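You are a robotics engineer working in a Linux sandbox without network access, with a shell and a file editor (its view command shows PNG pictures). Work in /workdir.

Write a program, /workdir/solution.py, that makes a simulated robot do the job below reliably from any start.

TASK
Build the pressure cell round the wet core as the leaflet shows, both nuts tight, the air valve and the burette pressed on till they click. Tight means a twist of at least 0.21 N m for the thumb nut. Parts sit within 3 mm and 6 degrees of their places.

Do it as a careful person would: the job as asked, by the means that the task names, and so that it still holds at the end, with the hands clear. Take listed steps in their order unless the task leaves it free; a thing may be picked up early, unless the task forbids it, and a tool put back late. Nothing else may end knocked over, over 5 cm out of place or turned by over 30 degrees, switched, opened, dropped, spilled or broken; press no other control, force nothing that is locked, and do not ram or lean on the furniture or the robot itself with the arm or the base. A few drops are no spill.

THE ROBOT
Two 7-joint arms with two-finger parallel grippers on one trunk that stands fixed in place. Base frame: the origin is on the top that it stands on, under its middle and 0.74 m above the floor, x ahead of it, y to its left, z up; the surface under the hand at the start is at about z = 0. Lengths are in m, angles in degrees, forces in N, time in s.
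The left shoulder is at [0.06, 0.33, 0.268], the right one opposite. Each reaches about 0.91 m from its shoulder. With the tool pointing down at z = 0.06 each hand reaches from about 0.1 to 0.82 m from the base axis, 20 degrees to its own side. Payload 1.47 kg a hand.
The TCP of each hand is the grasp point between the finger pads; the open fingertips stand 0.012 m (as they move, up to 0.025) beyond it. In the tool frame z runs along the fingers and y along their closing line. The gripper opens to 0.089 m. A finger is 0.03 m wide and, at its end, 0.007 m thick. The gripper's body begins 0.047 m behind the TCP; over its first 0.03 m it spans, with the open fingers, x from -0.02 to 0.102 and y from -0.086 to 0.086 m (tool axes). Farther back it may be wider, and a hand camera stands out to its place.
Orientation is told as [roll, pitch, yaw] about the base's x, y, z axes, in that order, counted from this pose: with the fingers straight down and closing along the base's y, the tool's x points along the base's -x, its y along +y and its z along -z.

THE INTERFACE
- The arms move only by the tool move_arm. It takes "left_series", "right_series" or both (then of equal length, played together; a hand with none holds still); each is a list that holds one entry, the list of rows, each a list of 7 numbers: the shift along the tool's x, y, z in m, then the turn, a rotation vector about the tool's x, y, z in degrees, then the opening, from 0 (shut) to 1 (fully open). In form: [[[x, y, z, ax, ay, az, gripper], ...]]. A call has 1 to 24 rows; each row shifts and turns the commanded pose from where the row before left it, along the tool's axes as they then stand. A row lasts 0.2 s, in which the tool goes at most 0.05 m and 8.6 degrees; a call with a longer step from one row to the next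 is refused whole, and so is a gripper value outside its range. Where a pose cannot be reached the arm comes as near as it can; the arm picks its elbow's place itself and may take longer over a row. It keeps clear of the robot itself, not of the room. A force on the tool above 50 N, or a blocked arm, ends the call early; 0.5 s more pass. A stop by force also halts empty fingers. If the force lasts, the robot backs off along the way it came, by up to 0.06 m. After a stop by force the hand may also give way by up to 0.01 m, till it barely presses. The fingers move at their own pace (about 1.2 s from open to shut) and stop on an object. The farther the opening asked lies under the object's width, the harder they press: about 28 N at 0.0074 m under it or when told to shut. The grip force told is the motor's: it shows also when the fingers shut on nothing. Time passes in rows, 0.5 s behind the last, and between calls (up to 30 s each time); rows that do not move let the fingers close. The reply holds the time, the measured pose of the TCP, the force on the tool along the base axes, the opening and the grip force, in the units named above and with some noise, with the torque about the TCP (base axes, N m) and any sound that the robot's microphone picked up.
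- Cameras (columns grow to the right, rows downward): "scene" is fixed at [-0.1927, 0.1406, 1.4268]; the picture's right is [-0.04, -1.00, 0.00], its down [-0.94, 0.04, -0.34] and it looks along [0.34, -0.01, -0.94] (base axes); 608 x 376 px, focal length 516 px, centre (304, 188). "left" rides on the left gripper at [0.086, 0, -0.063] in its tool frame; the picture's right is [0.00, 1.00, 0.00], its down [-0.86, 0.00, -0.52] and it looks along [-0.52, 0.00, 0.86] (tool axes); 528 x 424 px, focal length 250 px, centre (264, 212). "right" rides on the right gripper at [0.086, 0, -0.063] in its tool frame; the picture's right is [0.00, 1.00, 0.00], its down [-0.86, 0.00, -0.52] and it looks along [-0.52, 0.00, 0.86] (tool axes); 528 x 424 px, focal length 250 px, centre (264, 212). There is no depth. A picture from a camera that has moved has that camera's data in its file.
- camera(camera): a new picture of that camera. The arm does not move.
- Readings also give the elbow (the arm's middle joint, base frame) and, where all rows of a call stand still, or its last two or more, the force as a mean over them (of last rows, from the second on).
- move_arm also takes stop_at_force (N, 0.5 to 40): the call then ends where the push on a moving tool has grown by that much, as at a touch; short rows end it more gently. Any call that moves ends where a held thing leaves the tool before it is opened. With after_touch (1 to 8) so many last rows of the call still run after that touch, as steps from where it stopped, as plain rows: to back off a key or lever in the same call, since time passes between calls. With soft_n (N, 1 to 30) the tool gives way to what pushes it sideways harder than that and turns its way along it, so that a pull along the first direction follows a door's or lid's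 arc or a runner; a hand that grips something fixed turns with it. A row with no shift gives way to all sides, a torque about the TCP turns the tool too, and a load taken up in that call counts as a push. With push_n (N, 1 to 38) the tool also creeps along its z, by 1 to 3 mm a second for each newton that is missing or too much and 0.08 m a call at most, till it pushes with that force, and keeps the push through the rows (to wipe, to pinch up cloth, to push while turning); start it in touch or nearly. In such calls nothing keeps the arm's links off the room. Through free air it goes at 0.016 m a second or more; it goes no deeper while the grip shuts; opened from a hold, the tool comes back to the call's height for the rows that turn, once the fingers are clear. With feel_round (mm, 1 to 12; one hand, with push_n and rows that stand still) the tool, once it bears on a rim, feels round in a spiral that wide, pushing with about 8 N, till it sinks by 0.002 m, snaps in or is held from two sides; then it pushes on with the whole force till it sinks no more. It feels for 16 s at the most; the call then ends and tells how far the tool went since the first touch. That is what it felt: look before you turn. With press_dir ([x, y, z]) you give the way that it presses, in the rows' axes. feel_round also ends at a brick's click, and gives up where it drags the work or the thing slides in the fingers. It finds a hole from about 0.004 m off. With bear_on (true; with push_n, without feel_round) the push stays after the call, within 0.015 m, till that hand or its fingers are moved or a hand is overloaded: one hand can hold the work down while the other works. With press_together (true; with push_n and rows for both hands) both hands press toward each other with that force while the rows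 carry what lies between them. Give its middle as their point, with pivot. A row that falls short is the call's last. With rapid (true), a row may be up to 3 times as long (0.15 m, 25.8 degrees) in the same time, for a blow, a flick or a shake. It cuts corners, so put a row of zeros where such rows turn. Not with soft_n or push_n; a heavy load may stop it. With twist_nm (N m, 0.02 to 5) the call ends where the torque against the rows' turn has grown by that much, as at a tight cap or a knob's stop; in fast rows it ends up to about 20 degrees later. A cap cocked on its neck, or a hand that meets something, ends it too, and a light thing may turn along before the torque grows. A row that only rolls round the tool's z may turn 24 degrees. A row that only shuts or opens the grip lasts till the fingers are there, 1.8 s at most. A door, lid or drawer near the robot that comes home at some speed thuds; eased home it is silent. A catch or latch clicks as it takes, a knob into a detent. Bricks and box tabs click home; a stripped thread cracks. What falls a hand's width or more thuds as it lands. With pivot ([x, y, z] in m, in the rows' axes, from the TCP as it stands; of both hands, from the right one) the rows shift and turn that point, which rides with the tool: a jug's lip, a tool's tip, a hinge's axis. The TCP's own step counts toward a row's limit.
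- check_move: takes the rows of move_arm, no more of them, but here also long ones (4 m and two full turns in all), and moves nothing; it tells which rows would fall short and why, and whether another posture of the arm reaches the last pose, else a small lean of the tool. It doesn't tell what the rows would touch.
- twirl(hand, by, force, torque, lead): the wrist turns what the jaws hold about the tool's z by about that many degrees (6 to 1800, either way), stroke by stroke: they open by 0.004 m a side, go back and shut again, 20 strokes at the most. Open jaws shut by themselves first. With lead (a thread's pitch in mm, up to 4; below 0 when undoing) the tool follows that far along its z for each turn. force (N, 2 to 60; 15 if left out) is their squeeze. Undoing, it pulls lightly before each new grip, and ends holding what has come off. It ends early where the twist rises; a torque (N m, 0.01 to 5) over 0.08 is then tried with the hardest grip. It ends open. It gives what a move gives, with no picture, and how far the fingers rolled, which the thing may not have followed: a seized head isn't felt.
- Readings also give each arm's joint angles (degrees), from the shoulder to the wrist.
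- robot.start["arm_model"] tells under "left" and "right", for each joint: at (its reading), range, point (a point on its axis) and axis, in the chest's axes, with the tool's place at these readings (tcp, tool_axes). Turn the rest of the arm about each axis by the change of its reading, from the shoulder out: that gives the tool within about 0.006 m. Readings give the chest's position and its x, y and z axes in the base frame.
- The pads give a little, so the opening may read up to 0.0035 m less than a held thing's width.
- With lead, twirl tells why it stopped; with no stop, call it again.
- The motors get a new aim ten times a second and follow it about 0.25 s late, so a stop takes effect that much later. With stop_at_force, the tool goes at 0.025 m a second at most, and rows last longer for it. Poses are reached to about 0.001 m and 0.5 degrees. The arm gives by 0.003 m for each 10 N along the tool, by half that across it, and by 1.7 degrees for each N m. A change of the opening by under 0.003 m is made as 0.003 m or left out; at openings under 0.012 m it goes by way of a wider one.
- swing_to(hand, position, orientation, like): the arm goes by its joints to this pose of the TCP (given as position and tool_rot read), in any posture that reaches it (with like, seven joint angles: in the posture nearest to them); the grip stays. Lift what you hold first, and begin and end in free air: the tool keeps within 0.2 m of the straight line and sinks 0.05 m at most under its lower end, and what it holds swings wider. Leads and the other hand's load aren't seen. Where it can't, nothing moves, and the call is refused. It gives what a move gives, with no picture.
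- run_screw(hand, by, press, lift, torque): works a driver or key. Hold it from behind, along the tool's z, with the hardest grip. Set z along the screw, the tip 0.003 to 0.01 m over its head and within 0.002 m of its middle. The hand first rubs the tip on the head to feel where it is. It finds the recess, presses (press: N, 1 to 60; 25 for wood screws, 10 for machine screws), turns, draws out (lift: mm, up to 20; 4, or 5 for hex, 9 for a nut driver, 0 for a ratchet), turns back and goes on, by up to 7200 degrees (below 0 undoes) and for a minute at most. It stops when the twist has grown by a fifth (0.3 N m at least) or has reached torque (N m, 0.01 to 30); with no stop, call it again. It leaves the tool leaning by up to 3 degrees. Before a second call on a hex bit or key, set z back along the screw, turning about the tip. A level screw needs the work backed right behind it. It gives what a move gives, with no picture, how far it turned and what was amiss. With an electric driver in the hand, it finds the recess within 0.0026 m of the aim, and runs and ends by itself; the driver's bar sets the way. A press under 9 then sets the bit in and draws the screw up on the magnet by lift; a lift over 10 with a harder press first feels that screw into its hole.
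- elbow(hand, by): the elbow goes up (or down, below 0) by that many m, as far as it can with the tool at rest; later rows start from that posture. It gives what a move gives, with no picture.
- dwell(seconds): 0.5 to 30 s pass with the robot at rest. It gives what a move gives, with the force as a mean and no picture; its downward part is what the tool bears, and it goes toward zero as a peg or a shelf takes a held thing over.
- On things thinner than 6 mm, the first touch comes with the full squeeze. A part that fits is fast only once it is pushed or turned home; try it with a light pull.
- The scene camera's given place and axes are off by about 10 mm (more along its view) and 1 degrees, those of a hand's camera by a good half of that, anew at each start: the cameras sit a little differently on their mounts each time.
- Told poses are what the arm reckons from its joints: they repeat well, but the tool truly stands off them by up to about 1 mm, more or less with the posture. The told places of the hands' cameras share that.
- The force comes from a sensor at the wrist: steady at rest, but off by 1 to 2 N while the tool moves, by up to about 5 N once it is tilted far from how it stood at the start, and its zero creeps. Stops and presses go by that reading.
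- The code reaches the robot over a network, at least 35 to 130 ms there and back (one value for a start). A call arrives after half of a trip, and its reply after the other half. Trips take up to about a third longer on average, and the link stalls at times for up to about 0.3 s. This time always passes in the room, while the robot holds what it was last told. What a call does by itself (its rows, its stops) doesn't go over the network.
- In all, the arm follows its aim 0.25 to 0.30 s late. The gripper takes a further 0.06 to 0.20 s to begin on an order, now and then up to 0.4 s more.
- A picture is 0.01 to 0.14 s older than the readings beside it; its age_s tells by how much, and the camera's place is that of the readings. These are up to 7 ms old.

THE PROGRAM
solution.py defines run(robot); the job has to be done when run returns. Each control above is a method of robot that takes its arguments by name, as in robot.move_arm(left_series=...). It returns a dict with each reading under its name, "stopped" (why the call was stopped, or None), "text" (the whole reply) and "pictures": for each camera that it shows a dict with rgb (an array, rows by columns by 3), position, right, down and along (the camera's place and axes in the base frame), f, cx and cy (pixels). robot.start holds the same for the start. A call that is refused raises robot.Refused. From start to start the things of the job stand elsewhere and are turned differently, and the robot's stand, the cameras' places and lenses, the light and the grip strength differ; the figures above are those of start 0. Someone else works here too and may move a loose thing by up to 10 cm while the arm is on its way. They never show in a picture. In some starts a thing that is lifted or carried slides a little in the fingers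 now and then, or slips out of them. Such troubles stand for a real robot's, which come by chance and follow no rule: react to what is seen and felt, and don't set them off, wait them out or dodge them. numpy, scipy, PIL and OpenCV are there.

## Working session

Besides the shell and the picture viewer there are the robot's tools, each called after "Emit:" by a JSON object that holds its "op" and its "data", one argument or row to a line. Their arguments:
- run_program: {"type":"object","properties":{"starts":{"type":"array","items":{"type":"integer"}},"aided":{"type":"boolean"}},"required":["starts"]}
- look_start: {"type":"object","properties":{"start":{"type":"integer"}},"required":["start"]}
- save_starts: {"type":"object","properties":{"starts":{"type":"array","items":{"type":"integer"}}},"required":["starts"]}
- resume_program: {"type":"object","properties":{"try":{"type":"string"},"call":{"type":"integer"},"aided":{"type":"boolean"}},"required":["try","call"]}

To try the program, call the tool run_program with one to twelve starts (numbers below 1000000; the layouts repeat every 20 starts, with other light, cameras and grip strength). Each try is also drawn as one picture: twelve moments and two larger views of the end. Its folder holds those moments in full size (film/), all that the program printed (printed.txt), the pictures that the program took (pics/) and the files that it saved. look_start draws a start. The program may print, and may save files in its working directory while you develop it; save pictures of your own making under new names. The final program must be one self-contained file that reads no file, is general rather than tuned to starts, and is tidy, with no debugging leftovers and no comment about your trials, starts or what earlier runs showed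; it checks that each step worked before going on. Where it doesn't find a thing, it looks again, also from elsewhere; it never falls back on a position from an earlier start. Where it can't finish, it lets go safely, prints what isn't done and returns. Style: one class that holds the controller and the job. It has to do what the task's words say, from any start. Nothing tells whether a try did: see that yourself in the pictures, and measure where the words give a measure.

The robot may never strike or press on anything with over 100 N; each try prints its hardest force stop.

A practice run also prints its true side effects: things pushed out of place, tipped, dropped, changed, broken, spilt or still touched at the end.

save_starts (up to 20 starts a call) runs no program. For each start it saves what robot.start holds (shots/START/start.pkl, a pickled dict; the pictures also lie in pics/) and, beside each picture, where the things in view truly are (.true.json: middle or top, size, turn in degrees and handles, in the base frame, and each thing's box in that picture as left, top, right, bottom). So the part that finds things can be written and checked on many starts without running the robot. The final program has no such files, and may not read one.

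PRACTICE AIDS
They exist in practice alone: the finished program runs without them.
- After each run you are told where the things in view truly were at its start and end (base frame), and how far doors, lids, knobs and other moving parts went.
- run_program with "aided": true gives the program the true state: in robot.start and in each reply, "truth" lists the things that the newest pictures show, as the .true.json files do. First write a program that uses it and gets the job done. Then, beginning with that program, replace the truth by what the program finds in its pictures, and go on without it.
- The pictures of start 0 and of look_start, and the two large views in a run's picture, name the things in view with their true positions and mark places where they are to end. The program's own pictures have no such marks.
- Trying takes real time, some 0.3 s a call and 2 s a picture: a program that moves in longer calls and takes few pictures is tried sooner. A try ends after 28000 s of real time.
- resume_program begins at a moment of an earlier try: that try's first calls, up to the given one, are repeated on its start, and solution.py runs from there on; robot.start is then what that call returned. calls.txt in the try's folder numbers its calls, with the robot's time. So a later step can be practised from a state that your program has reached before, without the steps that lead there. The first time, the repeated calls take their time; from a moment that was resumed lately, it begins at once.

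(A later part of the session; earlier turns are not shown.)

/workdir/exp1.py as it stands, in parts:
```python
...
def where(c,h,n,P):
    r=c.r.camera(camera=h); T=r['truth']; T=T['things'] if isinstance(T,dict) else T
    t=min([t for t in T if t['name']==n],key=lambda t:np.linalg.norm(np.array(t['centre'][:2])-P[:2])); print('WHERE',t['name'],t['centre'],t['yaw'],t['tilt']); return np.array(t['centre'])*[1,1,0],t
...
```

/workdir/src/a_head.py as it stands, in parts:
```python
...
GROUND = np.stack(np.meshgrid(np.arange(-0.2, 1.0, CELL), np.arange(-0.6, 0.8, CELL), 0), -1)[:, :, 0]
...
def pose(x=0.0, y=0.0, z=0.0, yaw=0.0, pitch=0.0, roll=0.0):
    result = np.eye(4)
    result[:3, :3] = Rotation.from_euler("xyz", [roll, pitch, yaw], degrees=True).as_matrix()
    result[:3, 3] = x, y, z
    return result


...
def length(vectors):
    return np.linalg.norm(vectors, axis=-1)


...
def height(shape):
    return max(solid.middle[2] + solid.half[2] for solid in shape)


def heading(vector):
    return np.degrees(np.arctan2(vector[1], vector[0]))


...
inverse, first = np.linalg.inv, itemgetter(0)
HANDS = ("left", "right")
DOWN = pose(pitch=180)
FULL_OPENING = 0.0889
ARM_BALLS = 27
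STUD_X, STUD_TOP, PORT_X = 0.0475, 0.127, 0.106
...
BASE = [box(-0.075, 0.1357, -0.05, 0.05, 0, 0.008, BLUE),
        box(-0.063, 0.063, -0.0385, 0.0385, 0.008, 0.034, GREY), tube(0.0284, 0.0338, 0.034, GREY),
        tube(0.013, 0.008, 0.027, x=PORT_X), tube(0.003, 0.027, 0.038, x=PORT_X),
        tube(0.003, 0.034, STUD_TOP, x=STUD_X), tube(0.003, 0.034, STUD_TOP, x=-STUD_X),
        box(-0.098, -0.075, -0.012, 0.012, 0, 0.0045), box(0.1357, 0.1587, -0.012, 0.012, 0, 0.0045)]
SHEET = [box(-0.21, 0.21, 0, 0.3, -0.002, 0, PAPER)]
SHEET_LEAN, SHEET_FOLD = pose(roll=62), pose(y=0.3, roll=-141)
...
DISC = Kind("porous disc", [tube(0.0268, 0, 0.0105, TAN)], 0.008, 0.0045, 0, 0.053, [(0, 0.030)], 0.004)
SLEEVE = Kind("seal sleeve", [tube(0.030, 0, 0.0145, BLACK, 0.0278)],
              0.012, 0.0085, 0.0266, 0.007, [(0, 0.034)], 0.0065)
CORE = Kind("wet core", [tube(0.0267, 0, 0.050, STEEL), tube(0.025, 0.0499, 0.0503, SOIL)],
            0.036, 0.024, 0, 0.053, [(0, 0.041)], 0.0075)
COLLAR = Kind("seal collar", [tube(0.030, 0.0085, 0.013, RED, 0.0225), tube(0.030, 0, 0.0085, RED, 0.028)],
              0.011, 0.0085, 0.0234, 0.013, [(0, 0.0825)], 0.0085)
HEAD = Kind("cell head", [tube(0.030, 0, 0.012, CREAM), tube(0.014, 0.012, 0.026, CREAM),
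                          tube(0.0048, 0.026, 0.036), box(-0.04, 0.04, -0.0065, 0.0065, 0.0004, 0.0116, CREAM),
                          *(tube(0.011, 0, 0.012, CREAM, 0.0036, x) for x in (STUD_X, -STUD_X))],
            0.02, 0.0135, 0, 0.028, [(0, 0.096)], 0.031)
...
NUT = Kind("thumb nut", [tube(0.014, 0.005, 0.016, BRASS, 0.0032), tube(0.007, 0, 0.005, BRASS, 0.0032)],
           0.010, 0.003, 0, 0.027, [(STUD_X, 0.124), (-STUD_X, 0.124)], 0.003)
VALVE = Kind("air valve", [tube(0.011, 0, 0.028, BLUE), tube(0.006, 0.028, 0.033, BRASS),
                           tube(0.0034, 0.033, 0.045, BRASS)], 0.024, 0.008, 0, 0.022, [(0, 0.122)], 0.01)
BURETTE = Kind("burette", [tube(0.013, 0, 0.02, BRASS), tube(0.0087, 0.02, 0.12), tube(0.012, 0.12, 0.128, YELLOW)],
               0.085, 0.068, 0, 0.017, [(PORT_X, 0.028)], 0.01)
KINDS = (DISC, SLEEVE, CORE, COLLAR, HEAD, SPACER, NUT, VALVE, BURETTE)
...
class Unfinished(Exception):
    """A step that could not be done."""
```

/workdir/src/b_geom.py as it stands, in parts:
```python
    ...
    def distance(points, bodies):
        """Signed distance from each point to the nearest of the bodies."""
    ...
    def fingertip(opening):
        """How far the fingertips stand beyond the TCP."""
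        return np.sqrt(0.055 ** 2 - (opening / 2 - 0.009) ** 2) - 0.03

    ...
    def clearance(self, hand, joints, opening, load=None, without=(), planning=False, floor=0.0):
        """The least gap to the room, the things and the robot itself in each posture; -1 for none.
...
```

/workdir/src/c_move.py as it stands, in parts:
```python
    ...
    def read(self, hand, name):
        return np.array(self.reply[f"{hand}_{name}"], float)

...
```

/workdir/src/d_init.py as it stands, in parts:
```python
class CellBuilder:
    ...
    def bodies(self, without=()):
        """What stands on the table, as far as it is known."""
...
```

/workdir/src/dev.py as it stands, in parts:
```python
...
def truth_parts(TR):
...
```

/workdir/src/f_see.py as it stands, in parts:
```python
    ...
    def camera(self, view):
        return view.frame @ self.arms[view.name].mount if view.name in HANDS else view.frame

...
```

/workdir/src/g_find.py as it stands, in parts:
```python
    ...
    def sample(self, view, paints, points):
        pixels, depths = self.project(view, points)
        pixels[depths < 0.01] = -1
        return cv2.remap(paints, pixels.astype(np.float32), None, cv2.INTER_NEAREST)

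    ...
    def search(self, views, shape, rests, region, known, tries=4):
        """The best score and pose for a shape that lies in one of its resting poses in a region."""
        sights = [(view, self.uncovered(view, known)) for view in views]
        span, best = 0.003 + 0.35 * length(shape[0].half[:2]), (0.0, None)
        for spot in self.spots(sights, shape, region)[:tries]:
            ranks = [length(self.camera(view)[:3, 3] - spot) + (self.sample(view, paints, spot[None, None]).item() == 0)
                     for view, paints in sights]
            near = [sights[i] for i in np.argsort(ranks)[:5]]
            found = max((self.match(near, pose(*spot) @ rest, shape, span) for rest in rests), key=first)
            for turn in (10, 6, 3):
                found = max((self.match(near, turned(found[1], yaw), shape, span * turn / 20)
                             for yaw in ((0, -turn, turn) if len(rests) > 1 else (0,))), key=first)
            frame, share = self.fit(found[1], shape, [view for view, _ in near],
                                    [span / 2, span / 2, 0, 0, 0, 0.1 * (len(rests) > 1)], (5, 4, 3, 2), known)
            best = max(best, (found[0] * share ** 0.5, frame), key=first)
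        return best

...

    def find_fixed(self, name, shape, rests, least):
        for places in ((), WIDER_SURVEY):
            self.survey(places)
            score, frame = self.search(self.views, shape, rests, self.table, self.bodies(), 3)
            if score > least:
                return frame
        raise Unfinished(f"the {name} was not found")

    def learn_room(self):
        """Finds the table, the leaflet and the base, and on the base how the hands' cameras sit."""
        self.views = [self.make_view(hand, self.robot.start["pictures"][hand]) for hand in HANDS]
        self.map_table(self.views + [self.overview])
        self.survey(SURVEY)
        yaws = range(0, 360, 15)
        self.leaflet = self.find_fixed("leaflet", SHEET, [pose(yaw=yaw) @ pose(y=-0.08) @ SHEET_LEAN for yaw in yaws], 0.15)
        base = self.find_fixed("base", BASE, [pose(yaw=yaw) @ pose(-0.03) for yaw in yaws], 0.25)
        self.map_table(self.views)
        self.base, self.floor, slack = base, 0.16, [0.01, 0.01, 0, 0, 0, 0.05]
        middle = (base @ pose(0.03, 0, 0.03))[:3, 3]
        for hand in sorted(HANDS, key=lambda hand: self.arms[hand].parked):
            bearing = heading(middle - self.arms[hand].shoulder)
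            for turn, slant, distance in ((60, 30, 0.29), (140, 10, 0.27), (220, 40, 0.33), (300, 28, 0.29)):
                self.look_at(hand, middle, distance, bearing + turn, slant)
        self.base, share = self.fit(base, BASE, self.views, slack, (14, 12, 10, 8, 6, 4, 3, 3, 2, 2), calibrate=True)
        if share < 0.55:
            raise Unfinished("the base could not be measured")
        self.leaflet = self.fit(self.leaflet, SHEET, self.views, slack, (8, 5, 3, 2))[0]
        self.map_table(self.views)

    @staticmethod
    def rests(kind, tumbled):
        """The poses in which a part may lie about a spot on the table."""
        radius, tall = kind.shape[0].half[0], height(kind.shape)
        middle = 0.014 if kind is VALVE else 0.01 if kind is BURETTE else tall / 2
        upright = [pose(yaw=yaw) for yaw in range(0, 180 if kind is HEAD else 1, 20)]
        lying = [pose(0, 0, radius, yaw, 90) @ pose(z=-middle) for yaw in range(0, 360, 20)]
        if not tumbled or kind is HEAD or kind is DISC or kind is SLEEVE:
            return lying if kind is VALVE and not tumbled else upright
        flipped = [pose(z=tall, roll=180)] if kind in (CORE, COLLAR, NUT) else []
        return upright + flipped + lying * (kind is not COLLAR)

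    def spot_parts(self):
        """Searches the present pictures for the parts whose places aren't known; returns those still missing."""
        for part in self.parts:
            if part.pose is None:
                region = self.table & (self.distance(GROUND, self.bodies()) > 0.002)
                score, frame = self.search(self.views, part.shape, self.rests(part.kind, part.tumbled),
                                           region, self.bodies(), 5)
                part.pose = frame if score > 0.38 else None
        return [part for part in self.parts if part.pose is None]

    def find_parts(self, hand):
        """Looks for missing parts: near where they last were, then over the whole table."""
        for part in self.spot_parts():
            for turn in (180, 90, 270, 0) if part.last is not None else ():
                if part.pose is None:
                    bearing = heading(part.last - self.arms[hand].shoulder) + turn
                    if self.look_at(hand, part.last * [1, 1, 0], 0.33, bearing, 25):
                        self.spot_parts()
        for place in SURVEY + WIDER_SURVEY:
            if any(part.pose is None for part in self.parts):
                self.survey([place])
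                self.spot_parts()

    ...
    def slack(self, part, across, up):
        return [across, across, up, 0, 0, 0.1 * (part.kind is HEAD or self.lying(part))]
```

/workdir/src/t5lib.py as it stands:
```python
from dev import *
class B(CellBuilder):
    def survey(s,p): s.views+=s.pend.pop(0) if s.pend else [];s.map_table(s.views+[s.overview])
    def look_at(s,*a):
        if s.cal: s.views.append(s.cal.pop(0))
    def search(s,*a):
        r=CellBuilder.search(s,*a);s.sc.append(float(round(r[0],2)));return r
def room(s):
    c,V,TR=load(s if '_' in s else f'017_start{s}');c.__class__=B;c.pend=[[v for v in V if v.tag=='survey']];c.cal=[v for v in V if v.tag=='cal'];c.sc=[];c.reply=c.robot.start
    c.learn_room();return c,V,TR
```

```bash
cd /workdir/src; cat > e_plan.py <<'E'

    # ------------------------------------------------------------ planning

    @staticmethod
    def stance(frame):
        """1 for a part that stands upright, 0 for one that lies and -1 for one that is upside down."""
        return round(frame[2, 2])

    def styles(self, part):
        """Ways to take a part, as (yaw, tilt, aside), with what each costs."""
        if self.stance(part.pose) == 0:
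            return {(yaw, tilt, 0): abs(tilt - 38) / 200 for yaw in (0, 180) for tilt in (0, 20, -20, 35, -35, 50, -50)}
        leans = [(tilt, 0) for tilt in (0, 20, -20, 40, -40)] + [(0, 0.009), (0, -0.009)] * (not part.kind.wall)
        return {(yaw, tilt, aside): abs(tilt) / 40 + 70 * abs(aside) for yaw in YAWS for tilt, aside in leans}

    def grasp_pose(self, part, yaw, tilt, aside):
        """The tool pose that takes a part from one side, leaning about the closing line or with the pads' edge."""
        kind, stance = part.kind, self.stance(part.pose)
        pinch = (part.pose @ pose(z=kind.pinch))[:3, 3]
        depth = kind.pinch - kind.low if stance == 1 else pinch[2] - 0.002
        cos, sin = np.cos(np.radians(tilt)), abs(np.sin(np.radians(tilt)))
        aside += np.sign(tilt) * max(0.015 - depth / (cos + sin), 0)
        along = self.fingertip(kind.width) - (depth - (0.015 - abs(aside)) * sin) / cos
        yaw += heading(part.pose[:, 2]) if stance == 0 else 0
        return pose(*pinch, yaw, tilt) @ DOWN @ pose(aside, -kind.wall, -along)

    @staticmethod
    def above(tool, kind):
        """The pose over a tool pose from which the arm may swing with a part."""
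        return pose(z=max(0.195 + kind.low - tool[2, 3], 0.08)) @ tool

    def rate(self, hand, tools, part, opening):
        """For tool poses at the work: a merit from 0 to 2, or -inf where they won't do, and the posture above."""
        alive, gaps, strain = np.arange(len(tools)), np.full(len(tools), 0.025), np.zeros(len(tools))
        stages = [[pose(z=z) @ tool for tool in tools] for z in (0.001, 0.025, 0.06)]
        postures, seeds = np.zeros((len(tools), 7)), None
        for goals in np.array(stages + [[self.above(tool, part.kind) for tool in tools]]):
            joints = postures[alive] = self.postures(hand, goals[alive], seeds)
            gaps[alive] = np.minimum(gaps[alive], self.clearance(hand, joints, opening, None, [part], planning=True))
            beyond = np.c_[55 - joints[:, 3], joints[:, 3] - 160, abs(joints[:, 6]) - 150, 20 - abs(joints[:, 5])]
            strain[alive] = np.fmax(strain[alive], np.maximum(beyond, 0).sum(1))
            alive = np.flatnonzero(gaps > 0.001)
            seeds = postures[alive]
        effort = abs(np.nan_to_num(postures) - self.joints(hand)).max(1) / 2000
        return np.where(gaps > 0.001, 1 + gaps / 0.025 - strain / 100 - effort, -np.inf), postures

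    def placings(self, hand, part, grasp, goals):
        """(merit, goal, posture above it) for the goals at which a hand can set a part down, the best first."""
        tools = goals @ inverse(grasp)
        usable = tools[:, 2, 2] < (-0.995 if part.kind is NUT and goals[0, 2, 3] > 0.1 else -0.4)
        if not usable.any():
            return []
        merits, postures = self.rate(hand, tools[usable], part, part.kind.width + RELEASE)
        return sorted((row for row in zip(merits, goals[usable], postures) if row[0] > 0), key=first, reverse=True)

    def destinations(self, part, seat):
        """Yields sets of poses for a part: at its seat, and then at clear spots where it is easier to take."""
        yield np.array([seat @ pose(yaw=yaw) for yaw in ((0, 180) if part.kind is HEAD else YAWS)])
        room = np.minimum(self.distance(GROUND, self.bodies([part])), 0.1) * self.table
        awkward = sum(abs(length(GROUND - arm.shoulder * [1, 1, 0]) - 0.42) for arm in self.arms.values())
        merit = room - 0.1 * awkward - 0.03 * length(GROUND - part.pose[:3, 3])
        spots = []
        for _ in range(3):
            spots.append(GROUND.reshape(-1, 3)[merit.argmax()])
            merit[length(GROUND - spots[-1]) < 0.1] = -np.inf
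        yield np.array([pose(*spot, yaw) for spot in spots for yaw in YAWS])
        if self.stance(part.pose) < 1:
            yield np.array([pose(*spot, yaw) @ self.laid(part.kind) for spot in spots for yaw in YAWS])

    def plan(self, part, seat, shunned):
        """The best hand and style to take a part with, the posture over it and the poses that it can go to."""
        styles, options = self.styles(part), []
        tools = [self.grasp_pose(part, *style) for style in styles]
        for hand in HANDS:
            merits, postures = self.rate(hand, tools, part, part.kind.width + APPROACH)
            merits -= np.array(list(styles.values())) + 0.1 * self.arms[hand].parked
            options += [(merit, hand, style, tool, posture)
                        for merit, style, tool, posture in zip(merits, styles, tools, postures)
                        if merit > -np.inf and (hand, style) not in shunned]
        options.sort(key=first, reverse=True)
        round_about = self.stance(part.pose) and part.kind is not HEAD
        for goals in self.destinations(part, seat):
            best, known = (-np.inf,), {}
            for merit, hand, style, tool, posture in options:
                key = hand, style[1:] if round_about else style
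                if merit + 1.9 > best[0] and key not in known:
                    known[key] = self.placings(hand, part, inverse(tool) @ part.pose, goals)
                    if known[key]:
                        best = max(best, (merit + known[key][0][0], hand, style, posture, goals), key=first)
            if best[0] > -np.inf:
                return best[1:]
        raise Unfinished(f"no hand can take the {part.kind.name} where it is")
E
python - <<'E'
s=open('a_head.py').read()
s=s.replace("FULL_OPENING = 0.0889\n","FULL_OPENING, APPROACH, RELEASE = 0.0889, 0.014, 0.009\nYAWS = range(0, 360, 15)\n")
s=s.replace("0.011, 0.0085, 0.0234","0.011, 0.009, 0.0234")
open('a_head.py','w').write(s)
s=open('g_find.py').read()
s=s.replace('''            ranks = [length(self.camera(view)[:3, 3] - spot) + (self.sample(view, paints, spot[None, None]).item() == 0)
                     for view, paints in sights]''','''            ends = spot + np.array([[[0, 0, 0], [0, 0, height(shape)]]])
            ranks = [length(self.camera(view)[:3, 3] - spot) + (self.sample(view, paints, ends) == 0).sum()
                     for view, paints in sights]''')
s=s.replace('''        yaws = range(0, 360, 15)
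        self.leaflet = self.find_fixed("leaflet", SHEET, [pose(yaw=yaw) @ pose(y=-0.08) @ SHEET_LEAN for yaw in yaws], 0.15)
        base = self.find_fixed("base", BASE, [pose(yaw=yaw) @ pose(-0.03) for yaw in yaws], 0.25)''','''        self.leaflet = self.find_fixed("leaflet", SHEET, pose(y=-0.08) @ SHEET_LEAN, 0.15)
        base = self.find_fixed("base", BASE, pose(-0.03), 0.25)''')
s=s.replace('''    def find_fixed(self, name, shape, rests, least):
''','''    def find_fixed(self, name, shape, rest, least):
        rests = [pose(yaw=yaw) @ rest for yaw in YAWS]
''')
old=s[s.index("    @staticmethod\n    def rests("):s.index("    def find_parts(")]
new='''    @staticmethod
    def laid(kind):
        """The pose of a part that lies on its side, with its painted middle over the origin."""
        middle = 0.014 if kind is VALVE else 0.01 if kind is BURETTE else height(kind.shape) / 2
        return pose(z=kind.shape[0].half[0], pitch=90) @ pose(z=-middle)

    def rests(self, kind, tumbled):
        """The poses in which a part may lie about a spot on the table."""
        upright = [pose(yaw=yaw) for yaw in range(0, 180 if kind is HEAD else 1, 20)]
        lying = [pose(yaw=yaw) @ self.laid(kind) for yaw in range(0, 360, 20)]
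        if not tumbled or kind in (HEAD, DISC, SLEEVE):
            return lying if kind is VALVE else upright
        flipped = [pose(z=height(kind.shape), roll=180)] if kind in (CORE, COLLAR, NUT) else []
        return upright + flipped + lying * (kind is not COLLAR)

    def spot_parts(self):
        """Searches the present pictures for the parts whose places aren't known; returns those still missing."""
        for part in self.parts:
            if part.pose is None:
                region = self.table & (self.distance(GROUND, self.bodies()) > 0.002)
                score, frame = self.search(self.views, part.shape, self.rests(part.kind, part.tumbled),
                                           region, self.bodies(), 5)
                if score > 0.38:
                    part.pose = frame
                elif score > 0.15 and part.last is None:
                    part.last = frame[:3, 3]
        return [part for part in self.parts if part.pose is None]

'''
s=s.replace(old,new)
s=s.replace("part.kind is HEAD or self.lying(part))","part.kind is HEAD or not self.stance(part.pose))")
open('g_find.py','w').write(s)
E
cat > t14.py <<'E'
from dev import *
import t5lib
for s in sys.argv[1:]:
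    c,V,TR=t5lib.room(s);c.reply=dict(c.reply);print(s,[p.kind.name for p in c.spot_parts()]);tp=truth_parts(TR)
    for p in c.parts:
        if p.pose is None: p.pose=[q for q in tp if q.kind is p.kind and all(o.pose is None or length((o.pose-q.pose)[:2,3])>0.01 for o in c.parts)][0].pose
    for k in KINDS:
        for p,(x,z) in zip([p for p in c.parts if p.kind is k],k.seats):
            t=time.time();seat=c.base@pose(x,0,z)
            try:
                h,st,q,goals=c.plan(p,seat,set());T=c.grasp_pose(p,*st);pl=c.placings(h,p,inverse(T)@p.pose,goals);G=pl[0][1]@inverse(p.pose)@T
                print('  ',k.name,p.pose[:2,3],h,st,round(c.rate(h,[T],p,k.width+APPROACH)[0][0],2),'->',goals[0][:3,3],len(pl),round(pl[0][0],2),'tz',round(G[2,2],2),round(time.time()-t,1))
            except Unfinished as e: print('  ',e,p.pose[:2,3])
            p.pose=seat;p.seated=True
E
(python t14.py 40 41 42 43 44 > o1.txt 2>&1 &  python t14.py 45 46 47 48 49 > o2.txt 2>&1; wait); cat o1.txt o2.txt
```

```text
40 []
   porous disc [0.2212 0.1348] right (15, 0, 0) 1.99 -> [0.4135 0.1808 0.03  ] 13 1.25 tz -1.0 0.8
   seal sleeve [0.3609 0.4587] left (60, 0, 0) 1.97 -> [0.4135 0.1808 0.034 ] 14 1.31 tz -1.0 0.5
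   wet core [0.5653 0.2354] left (45, 0, 0) 1.98 -> [0.4135 0.1808 0.041 ] 17 1.99 tz -1.0 0.6
   seal collar [0.7302 0.2038] left (195, 0, 0) 1.91 -> [0.4135 0.1808 0.0825] 18 1.13 tz -1.0 0.5
   cell head [0.4694 0.0866] left (0, 0, 0) 1.98 -> [0.4135 0.1808 0.096 ] 2 1.93 tz -1.0 0.6
   spacer [0.1058 0.221 ] left (345, 40, 0) 1.69 -> [0.3799 0.1473 0.108 ] 20 1.81 tz -0.77 0.4
   spacer [ 0.1578 -0.077 ] left (15, 0, 0) 1.96 -> [0.4472 0.2143 0.108 ] 23 1.69 tz -1.0 0.7
   thumb nut [0.2    0.0228] right (15, 0, 0) 1.99 -> [0.3799 0.1473 0.124 ] 23 1.98 tz -1.0 0.8
   thumb nut [ 0.2416 -0.0427] right (0, 0, 0) 1.99 -> [0.4472 0.2143 0.124 ] 23 1.94 tz -1.0 0.7
   air valve [0.2981 0.2654] right (0, 50, 0) 1.8 -> [0.4135 0.1808 0.122 ] 14 1.92 tz -0.77 0.4
   burette [ 0.3186 -0.1364] right (345, 0, 0) 1.99 -> [0.3384 0.106  0.028 ] 23 1.97 tz -1.0 0.7
41 []
   porous disc [0.6399 0.322 ] left (270, 0, 0) 1.97 -> [0.414  0.1803 0.03  ] 14 1.24 tz -1.0 0.6
   seal sleeve [0.443  0.3842] left (285, 0, 0) 1.97 -> [0.414  0.1803 0.034 ] 14 1.29 tz -1.0 0.6
   wet core [0.5717 0.4168] left (285, 0, 0) 1.98 -> [0.414  0.1803 0.041 ] 17 1.96 tz -1.0 0.5
   seal collar [0.5718 0.229 ] left (240, 0, 0) 1.97 -> [0.414  0.1803 0.0825] 18 1.1 tz -1.0 0.7
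   cell head [0.3413 0.2681] right (15, 0, 0) 1.98 -> [0.414  0.1803 0.096 ] 2 1.94 tz -1.0 0.7
   spacer [0.1913 0.1068] right (255, -20, 0) 1.61 -> [0.3804 0.1467 0.108 ] 23 1.77 tz -0.94 0.5
   spacer [ 0.1567 -0.0137] left (120, 0, 0) 1.93 -> [0.4476 0.2139 0.108 ] 23 1.67 tz -1.0 0.6
   thumb nut [0.3713 0.0326] right (315, 0, 0) 1.94 -> [0.3804 0.1467 0.124 ] 23 1.99 tz -1.0 0.6
   thumb nut [0.1302 0.148 ] right (165, 0, 0) 1.2 -> [0.4476 0.2139 0.124 ] 23 1.95 tz -1.0 0.5
   air valve [0.396  0.0712] left (0, 50, 0) 1.75 -> [0.414  0.1803 0.122 ] 24 1.95 tz -0.77 0.3
   burette [0.2206 0.0604] right (0, 0, 0) 1.98 -> [0.3391 0.1053 0.028 ] 23 1.96 tz -1.0 0.6
42 []
   porous disc [0.2994 0.2473] right (30, 0, 0) 1.98 -> [0.4135 0.1806 0.03  ] 13 1.26 tz -1.0 1.0
   seal sleeve [0.5979 0.4514] left (300, 0, 0) 1.98 -> [0.4135 0.1806 0.034 ] 14 1.29 tz -1.0 0.5
   wet core [0.4718 0.0911] right (15, 0, 0) 1.99 -> [0.4135 0.1806 0.041 ] 17 1.98 tz -1.0 1.4
   seal collar [0.7597 0.2213] left (255, 0, 0) 1.87 -> [0.4135 0.1806 0.0825] 18 1.1 tz -1.0 0.6
   cell head [0.4021 0.4313] left (315, 0, 0) 1.98 -> [0.4135 0.1806 0.096 ] 2 1.96 tz -1.0 0.5
   spacer [0.3443 0.012 ] right (330, 0, 0) 1.99 -> [0.3799 0.1471 0.108 ] 23 1.64 tz -1.0 0.9
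   spacer [0.1133 0.1878] left (120, -20, 0) 1.78 -> [0.4472 0.2142 0.108 ] 23 1.75 tz -0.94 0.5
   thumb nut [0.2604 0.0945] right (15, 0, 0) 1.99 -> [0.3799 0.1471 0.124 ] 23 1.99 tz -1.0 0.8
   thumb nut [0.3945 0.3249] left (285, 0, 0) 1.97 -> [0.4472 0.2142 0.124 ] 23 1.97 tz -1.0 0.7
   air valve [0.5847 0.1816] left (0, 50, 0) 1.87 -> [0.4135 0.1806 0.122 ] 24 1.95 tz -0.77 0.3
   burette [ 0.1841 -0.0154] right (345, 0, 0) 1.98 -> [0.3385 0.1058 0.028 ] 23 1.96 tz -1.0 0.7
43 []
   porous disc [0.5221 0.1746] left (180, 0, 0) 1.94 -> [0.4136 0.1801 0.03  ] 14 1.22 tz -1.0 0.7
   seal sleeve [0.6422 0.4675] left (240, 0, 0) 1.96 -> [0.4136 0.1801 0.034 ] 14 1.27 tz -1.0 0.5
   wet core [0.6681 0.291 ] left (315, 0, 0) 1.95 -> [0.4136 0.1801 0.041 ] 17 1.94 tz -1.0 0.6
   seal collar [0.3685 0.4237] left (210, 0, 0) 1.95 -> [0.4136 0.1801 0.0825] 18 1.08 tz -1.0 0.6
   cell head [0.2558 0.2382] right (30, 0, 0) 1.98 -> [0.4136 0.1801 0.096 ] 2 1.92 tz -1.0 0.6
   spacer [0.4678 0.1008] left (165, 0, 0) 1.85 -> [0.38   0.1465 0.108 ] 23 1.64 tz -1.0 0.8
   spacer [ 0.2608 -0.129 ] left (75, 0, 0) 1.92 -> [0.4472 0.2136 0.108 ] 23 1.65 tz -1.0 0.7
   thumb nut [0.1271 0.0219] right (225, 0, 0) 1.88 -> [0.38   0.1465 0.124 ] 23 1.98 tz -1.0 0.7
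   thumb nut [0.3716 0.0088] right (15, 0, 0) 1.99 -> [0.4472 0.2136 0.124 ] 23 1.94 tz -1.0 0.8
   air valve [ 0.2757 -0.0617] right (0, 35, 0) 1.97 -> [0.4136 0.1801 0.122 ] 8 1.69 tz -0.57 0.2
   burette [0.258 0.05 ] right (15, 0, 0) 1.99 -> [0.3386 0.1052 0.028 ] 23 1.96 tz -1.0 0.8
44 []
   porous disc [0.5172 0.1345] right (345, 0, 0) 1.99 -> [0.414  0.1804 0.03  ] 13 1.26 tz -1.0 0.8
   seal sleeve [0.6961 0.4789] left (285, 0, 0) 1.97 -> [0.414  0.1804 0.034 ] 14 1.29 tz -1.0 0.5
   wet core [0.3589 0.4772] left (345, 0, 0) 1.99 -> [0.414  0.1804 0.041 ] 17 1.96 tz -1.0 0.5
   seal collar [0.637  0.2817] left (285, 0, 0) 1.97 -> [0.414  0.1804 0.0825] 18 1.1 tz -1.0 0.6
   cell head [0.4917 0.3391] left (330, 0, 0) 1.98 -> [0.414  0.1804 0.096 ] 1 1.93 tz -1.0 0.5
   spacer [ 0.2137 -0.2255] left (240, 0, 0) 1.94 -> [0.3804 0.1469 0.108 ] 23 1.67 tz -1.0 0.5
   spacer [ 0.1139 -0.0211] left (30, 0, 0) 1.57 -> [0.4476 0.214  0.108 ] 23 1.66 tz -1.0 0.7
   thumb nut [ 0.3842 -0.0117] right (315, 0, 0) 1.98 -> [0.3804 0.1469 0.124 ] 23 1.99 tz -1.0 0.7
   thumb nut [0.3122 0.188 ] right (300, 0, 0) 1.53 -> [0.4476 0.214  0.124 ] 23 1.95 tz -1.0 0.6
   air valve [0.4478 0.0268] right (180, 20, 0) 1.79 -> [-0.214  0.     0.011] 55 1.98 tz -0.94 0.4
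   burette [ 0.2937 -0.0248] right (15, 0, 0) 1.98 -> [0.339  0.1055 0.028 ] 23 1.96 tz -1.0 0.6
45 ['thumb nut']
   porous disc [ 0.3715 -0.0096] left (345, 0, 0) 1.99 -> [0.3434 0.1094 0.03  ] 14 1.26 tz -1.0 1.0
   seal sleeve [0.4544 0.3699] left (45, 0, 0) 1.98 -> [0.3434 0.1094 0.034 ] 14 1.31 tz -1.0 0.7
   wet core [0.4927 0.143 ] left (30, 0, 0) 1.98 -> [0.3434 0.1094 0.041 ] 18 1.99 tz -1.0 0.8
   seal collar [0.5575 0.2574] left (30, 0, 0) 1.98 -> [0.3434 0.1094 0.0825] 18 1.13 tz -1.0 0.7
   cell head [0.3489 0.305 ] left (45, 0, 0) 1.93 -> [0.3434 0.1094 0.096 ] 2 1.93 tz -1.0 0.6
   spacer [0.1402 0.0616] right (345, 0, 0) 1.98 -> [0.3097 0.0759 0.108 ] 23 1.63 tz -1.0 0.8
   spacer [ 0.1563 -0.2085] right (240, -20, 0) 1.79 -> [0.3771 0.1428 0.108 ] 23 1.77 tz -0.94 0.5
   thumb nut [ 0.069  -0.1064] left (345, 0, 0) 1.26 -> [0.3097 0.0759 0.124 ] 23 1.99 tz -1.0 0.4
   thumb nut [ 0.053 -0.181] right (285, -20, 0) 1.78 -> [-0.2  0.   0. ] 23 1.95 tz -0.94 0.6
   air valve [0.0945 0.2205] left (0, 35, 0) 1.69 -> [0.3434 0.1094 0.122 ] 11 1.71 tz -0.57 0.2
   burette [ 0.1247 -0.0445] left (315, 0, 0) 1.98 -> [0.2682 0.0347 0.028 ] 23 1.97 tz -1.0 0.6
46 []
   porous disc [0.5298 0.4207] left (45, 0, 0) 1.95 -> [0.4134 0.1805 0.03  ] 14 1.25 tz -1.0 0.5
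   seal sleeve [0.4997 0.1484] left (15, 0, 0) 1.97 -> [0.4134 0.1805 0.034 ] 14 1.3 tz -1.0 0.6
   wet core [0.6435 0.224 ] left (105, 0, 0) 1.96 -> [0.4134 0.1805 0.041 ] 17 1.97 tz -1.0 0.5
   seal collar [0.5878 0.3518] left (45, 0, 0) 1.96 -> [0.4134 0.1805 0.0825] 18 1.11 tz -1.0 0.5
   cell head [0.2606 0.3795] right (285, 20, 0) 1.95 -> [0.4134 0.1805 0.096 ] 2 1.98 tz -0.94 0.4
   spacer [0.2632 0.2507] right (30, 0, 0) 1.99 -> [0.3799 0.1469 0.108 ] 23 1.64 tz -1.0 0.7
   spacer [0.2048 0.0888] right (0, 0, 0) 1.98 -> [0.447  0.2141 0.108 ] 23 1.64 tz -1.0 0.8
   thumb nut [0.4394 0.0126] right (330, 0, 0) 1.99 -> [0.3799 0.1469 0.124 ] 23 1.99 tz -1.0 0.7
   thumb nut [ 0.17   -0.1231] left (0, 0, 0) 1.97 -> [0.447  0.2141 0.124 ] 23 1.97 tz -1.0 0.6
   air valve [ 0.2607 -0.036 ] right (0, 35, 0) 1.86 -> [0.4134 0.1805 0.122 ] 8 1.69 tz -0.57 0.2
   burette [ 0.2984 -0.    ] right (345, 0, 0) 1.98 -> [0.3385 0.1056 0.028 ] 23 1.96 tz -1.0 0.7
47 []
   porous disc [0.3527 0.2463] right (330, 0, 0) 1.97 -> [0.4141 0.1808 0.03  ] 13 1.26 tz -1.0 1.0
   seal sleeve [0.6744 0.2464] left (270, 0, 0) 1.97 -> [0.4141 0.1808 0.034 ] 14 1.29 tz -1.0 0.6
   wet core [0.5816 0.5666] left (345, 0, 0) 1.98 -> [0.4141 0.1808 0.041 ] 17 1.96 tz -1.0 0.5
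   seal collar [0.5245 0.1323] right (15, 0, 0) 1.97 -> [0.4141 0.1808 0.0825] 16 1.13 tz -1.0 0.9
   cell head [0.4772 0.3636] left (285, 0, 0) 1.98 -> [0.4141 0.1808 0.096 ] 2 1.96 tz -1.0 0.5
   spacer [ 0.383  -0.0709] left (225, 0, 0) 1.95 -> [0.3805 0.1473 0.108 ] 23 1.67 tz -1.0 0.8
   spacer [0.1053 0.1086] right (165, 0, 0) 1.88 -> [0.4477 0.2144 0.108 ] 23 1.63 tz -1.0 0.6
   thumb nut [ 0.269  -0.1838] left (210, 0, 0) 1.94 -> [0.3805 0.1473 0.124 ] 23 1.96 tz -1.0 0.8
   thumb nut [0.2745 0.1549] right (330, 0, 0) 1.97 -> [0.4477 0.2144 0.124 ] 23 1.95 tz -1.0 0.9
   air valve [ 0.3314 -0.0323] left (0, 50, 0) 1.86 -> [0.4141 0.1808 0.122 ] 24 1.95 tz -0.77 0.4
   burette [ 0.1963 -0.0033] right (345, 0, 0) 1.98 -> [0.3391 0.1059 0.028 ] 23 1.96 tz -1.0 0.8
48 ['burette']
   porous disc [0.4549 0.098 ] left (120, 0, 0) 1.94 -> [0.343  0.1101 0.03  ] 14 1.26 tz -1.0 0.9
   seal sleeve [0.4205 0.3824] left (45, 0, 0) 1.97 -> [0.343  0.1101 0.034 ] 14 1.31 tz -1.0 0.6
   wet core [0.5639 0.2858] left (60, 0, 0) 1.98 -> [0.343  0.1101 0.041 ] 18 1.99 tz -1.0 0.6
   seal collar [0.2286 0.3403] right (45, 0, 0) 1.65 -> [0.343  0.1101 0.0825] 17 1.13 tz -1.0 0.8
   cell head [0.2149 0.1346] right (30, 0, 0) 1.99 -> [0.343  0.1101 0.096 ] 2 1.99 tz -1.0 0.6
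   spacer [ 0.1345 -0.0434] left (180, 0, 0) 1.85 -> [0.3094 0.0765 0.108 ] 23 1.67 tz -1.0 0.7
   spacer [ 0.1156 -0.1293] left (195, -20, 0) 1.68 -> [0.3765 0.1437 0.108 ] 23 1.77 tz -0.94 0.5
   thumb nut [ 0.3413 -0.0698] right (345, 0, 0) 1.99 -> [0.3094 0.0765 0.124 ] 23 1.99 tz -1.0 0.8
   thumb nut [ 0.2689 -0.1474] left (330, 0, 0) 1.98 -> [0.3765 0.1437 0.124 ] 23 1.99 tz -1.0 0.7
   no hand can take the air valve where it is [0.3688 0.2074]
   burette [ 0.066 -0.097] right (45, 0, 0) 1.85 -> [0.2681 0.035  0.028 ] 22 1.99 tz -1.0 0.5
49 []
   porous disc [0.481  0.3006] left (105, 0, 0) 1.96 -> [0.4144 0.1805 0.03  ] 14 1.26 tz -1.0 0.6
   seal sleeve [0.5744 0.3793] left (45, 0, 0) 1.97 -> [0.4144 0.1805 0.034 ] 14 1.31 tz -1.0 0.5
   wet core [0.5583 0.2437] left (60, 0, 0) 1.98 -> [0.4144 0.1805 0.041 ] 17 1.89 tz -1.0 0.6
   seal collar [0.277  0.3932] left (105, 0, 0) 1.84 -> [0.4144 0.1805 0.0825] 18 1.12 tz -1.0 0.7
   cell head [0.3511 0.2686] right (0, 0, 0) 1.98 -> [0.4144 0.1805 0.096 ] 2 1.99 tz -1.0 0.7
   spacer [0.3717 0.0484] right (315, -20, 0) 1.94 -> [0.3808 0.1469 0.108 ] 23 1.76 tz -0.94 0.7
   spacer [0.54   0.0705] left (45, 0, 0) 1.97 -> [0.4479 0.2141 0.108 ] 23 1.69 tz -1.0 1.0
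   thumb nut [0.2643 0.0419] right (315, 0, 0) 1.88 -> [0.3808 0.1469 0.124 ] 23 1.99 tz -1.0 0.7
   thumb nut [0.242  0.1041] right (0, 0, 0) 1.98 -> [0.4479 0.2141 0.124 ] 23 1.95 tz -1.0 0.8
   air valve [0.4359 0.0864] right (0, 35, 0) 1.98 -> [0.4144 0.1805 0.122 ] 8 1.69 tz -0.57 0.2
   burette [0.1875 0.0415] left (330, 0, 0) 1.99 -> [0.3395 0.1055 0.028 ] 22 1.98 tz -1.0 0.6
```

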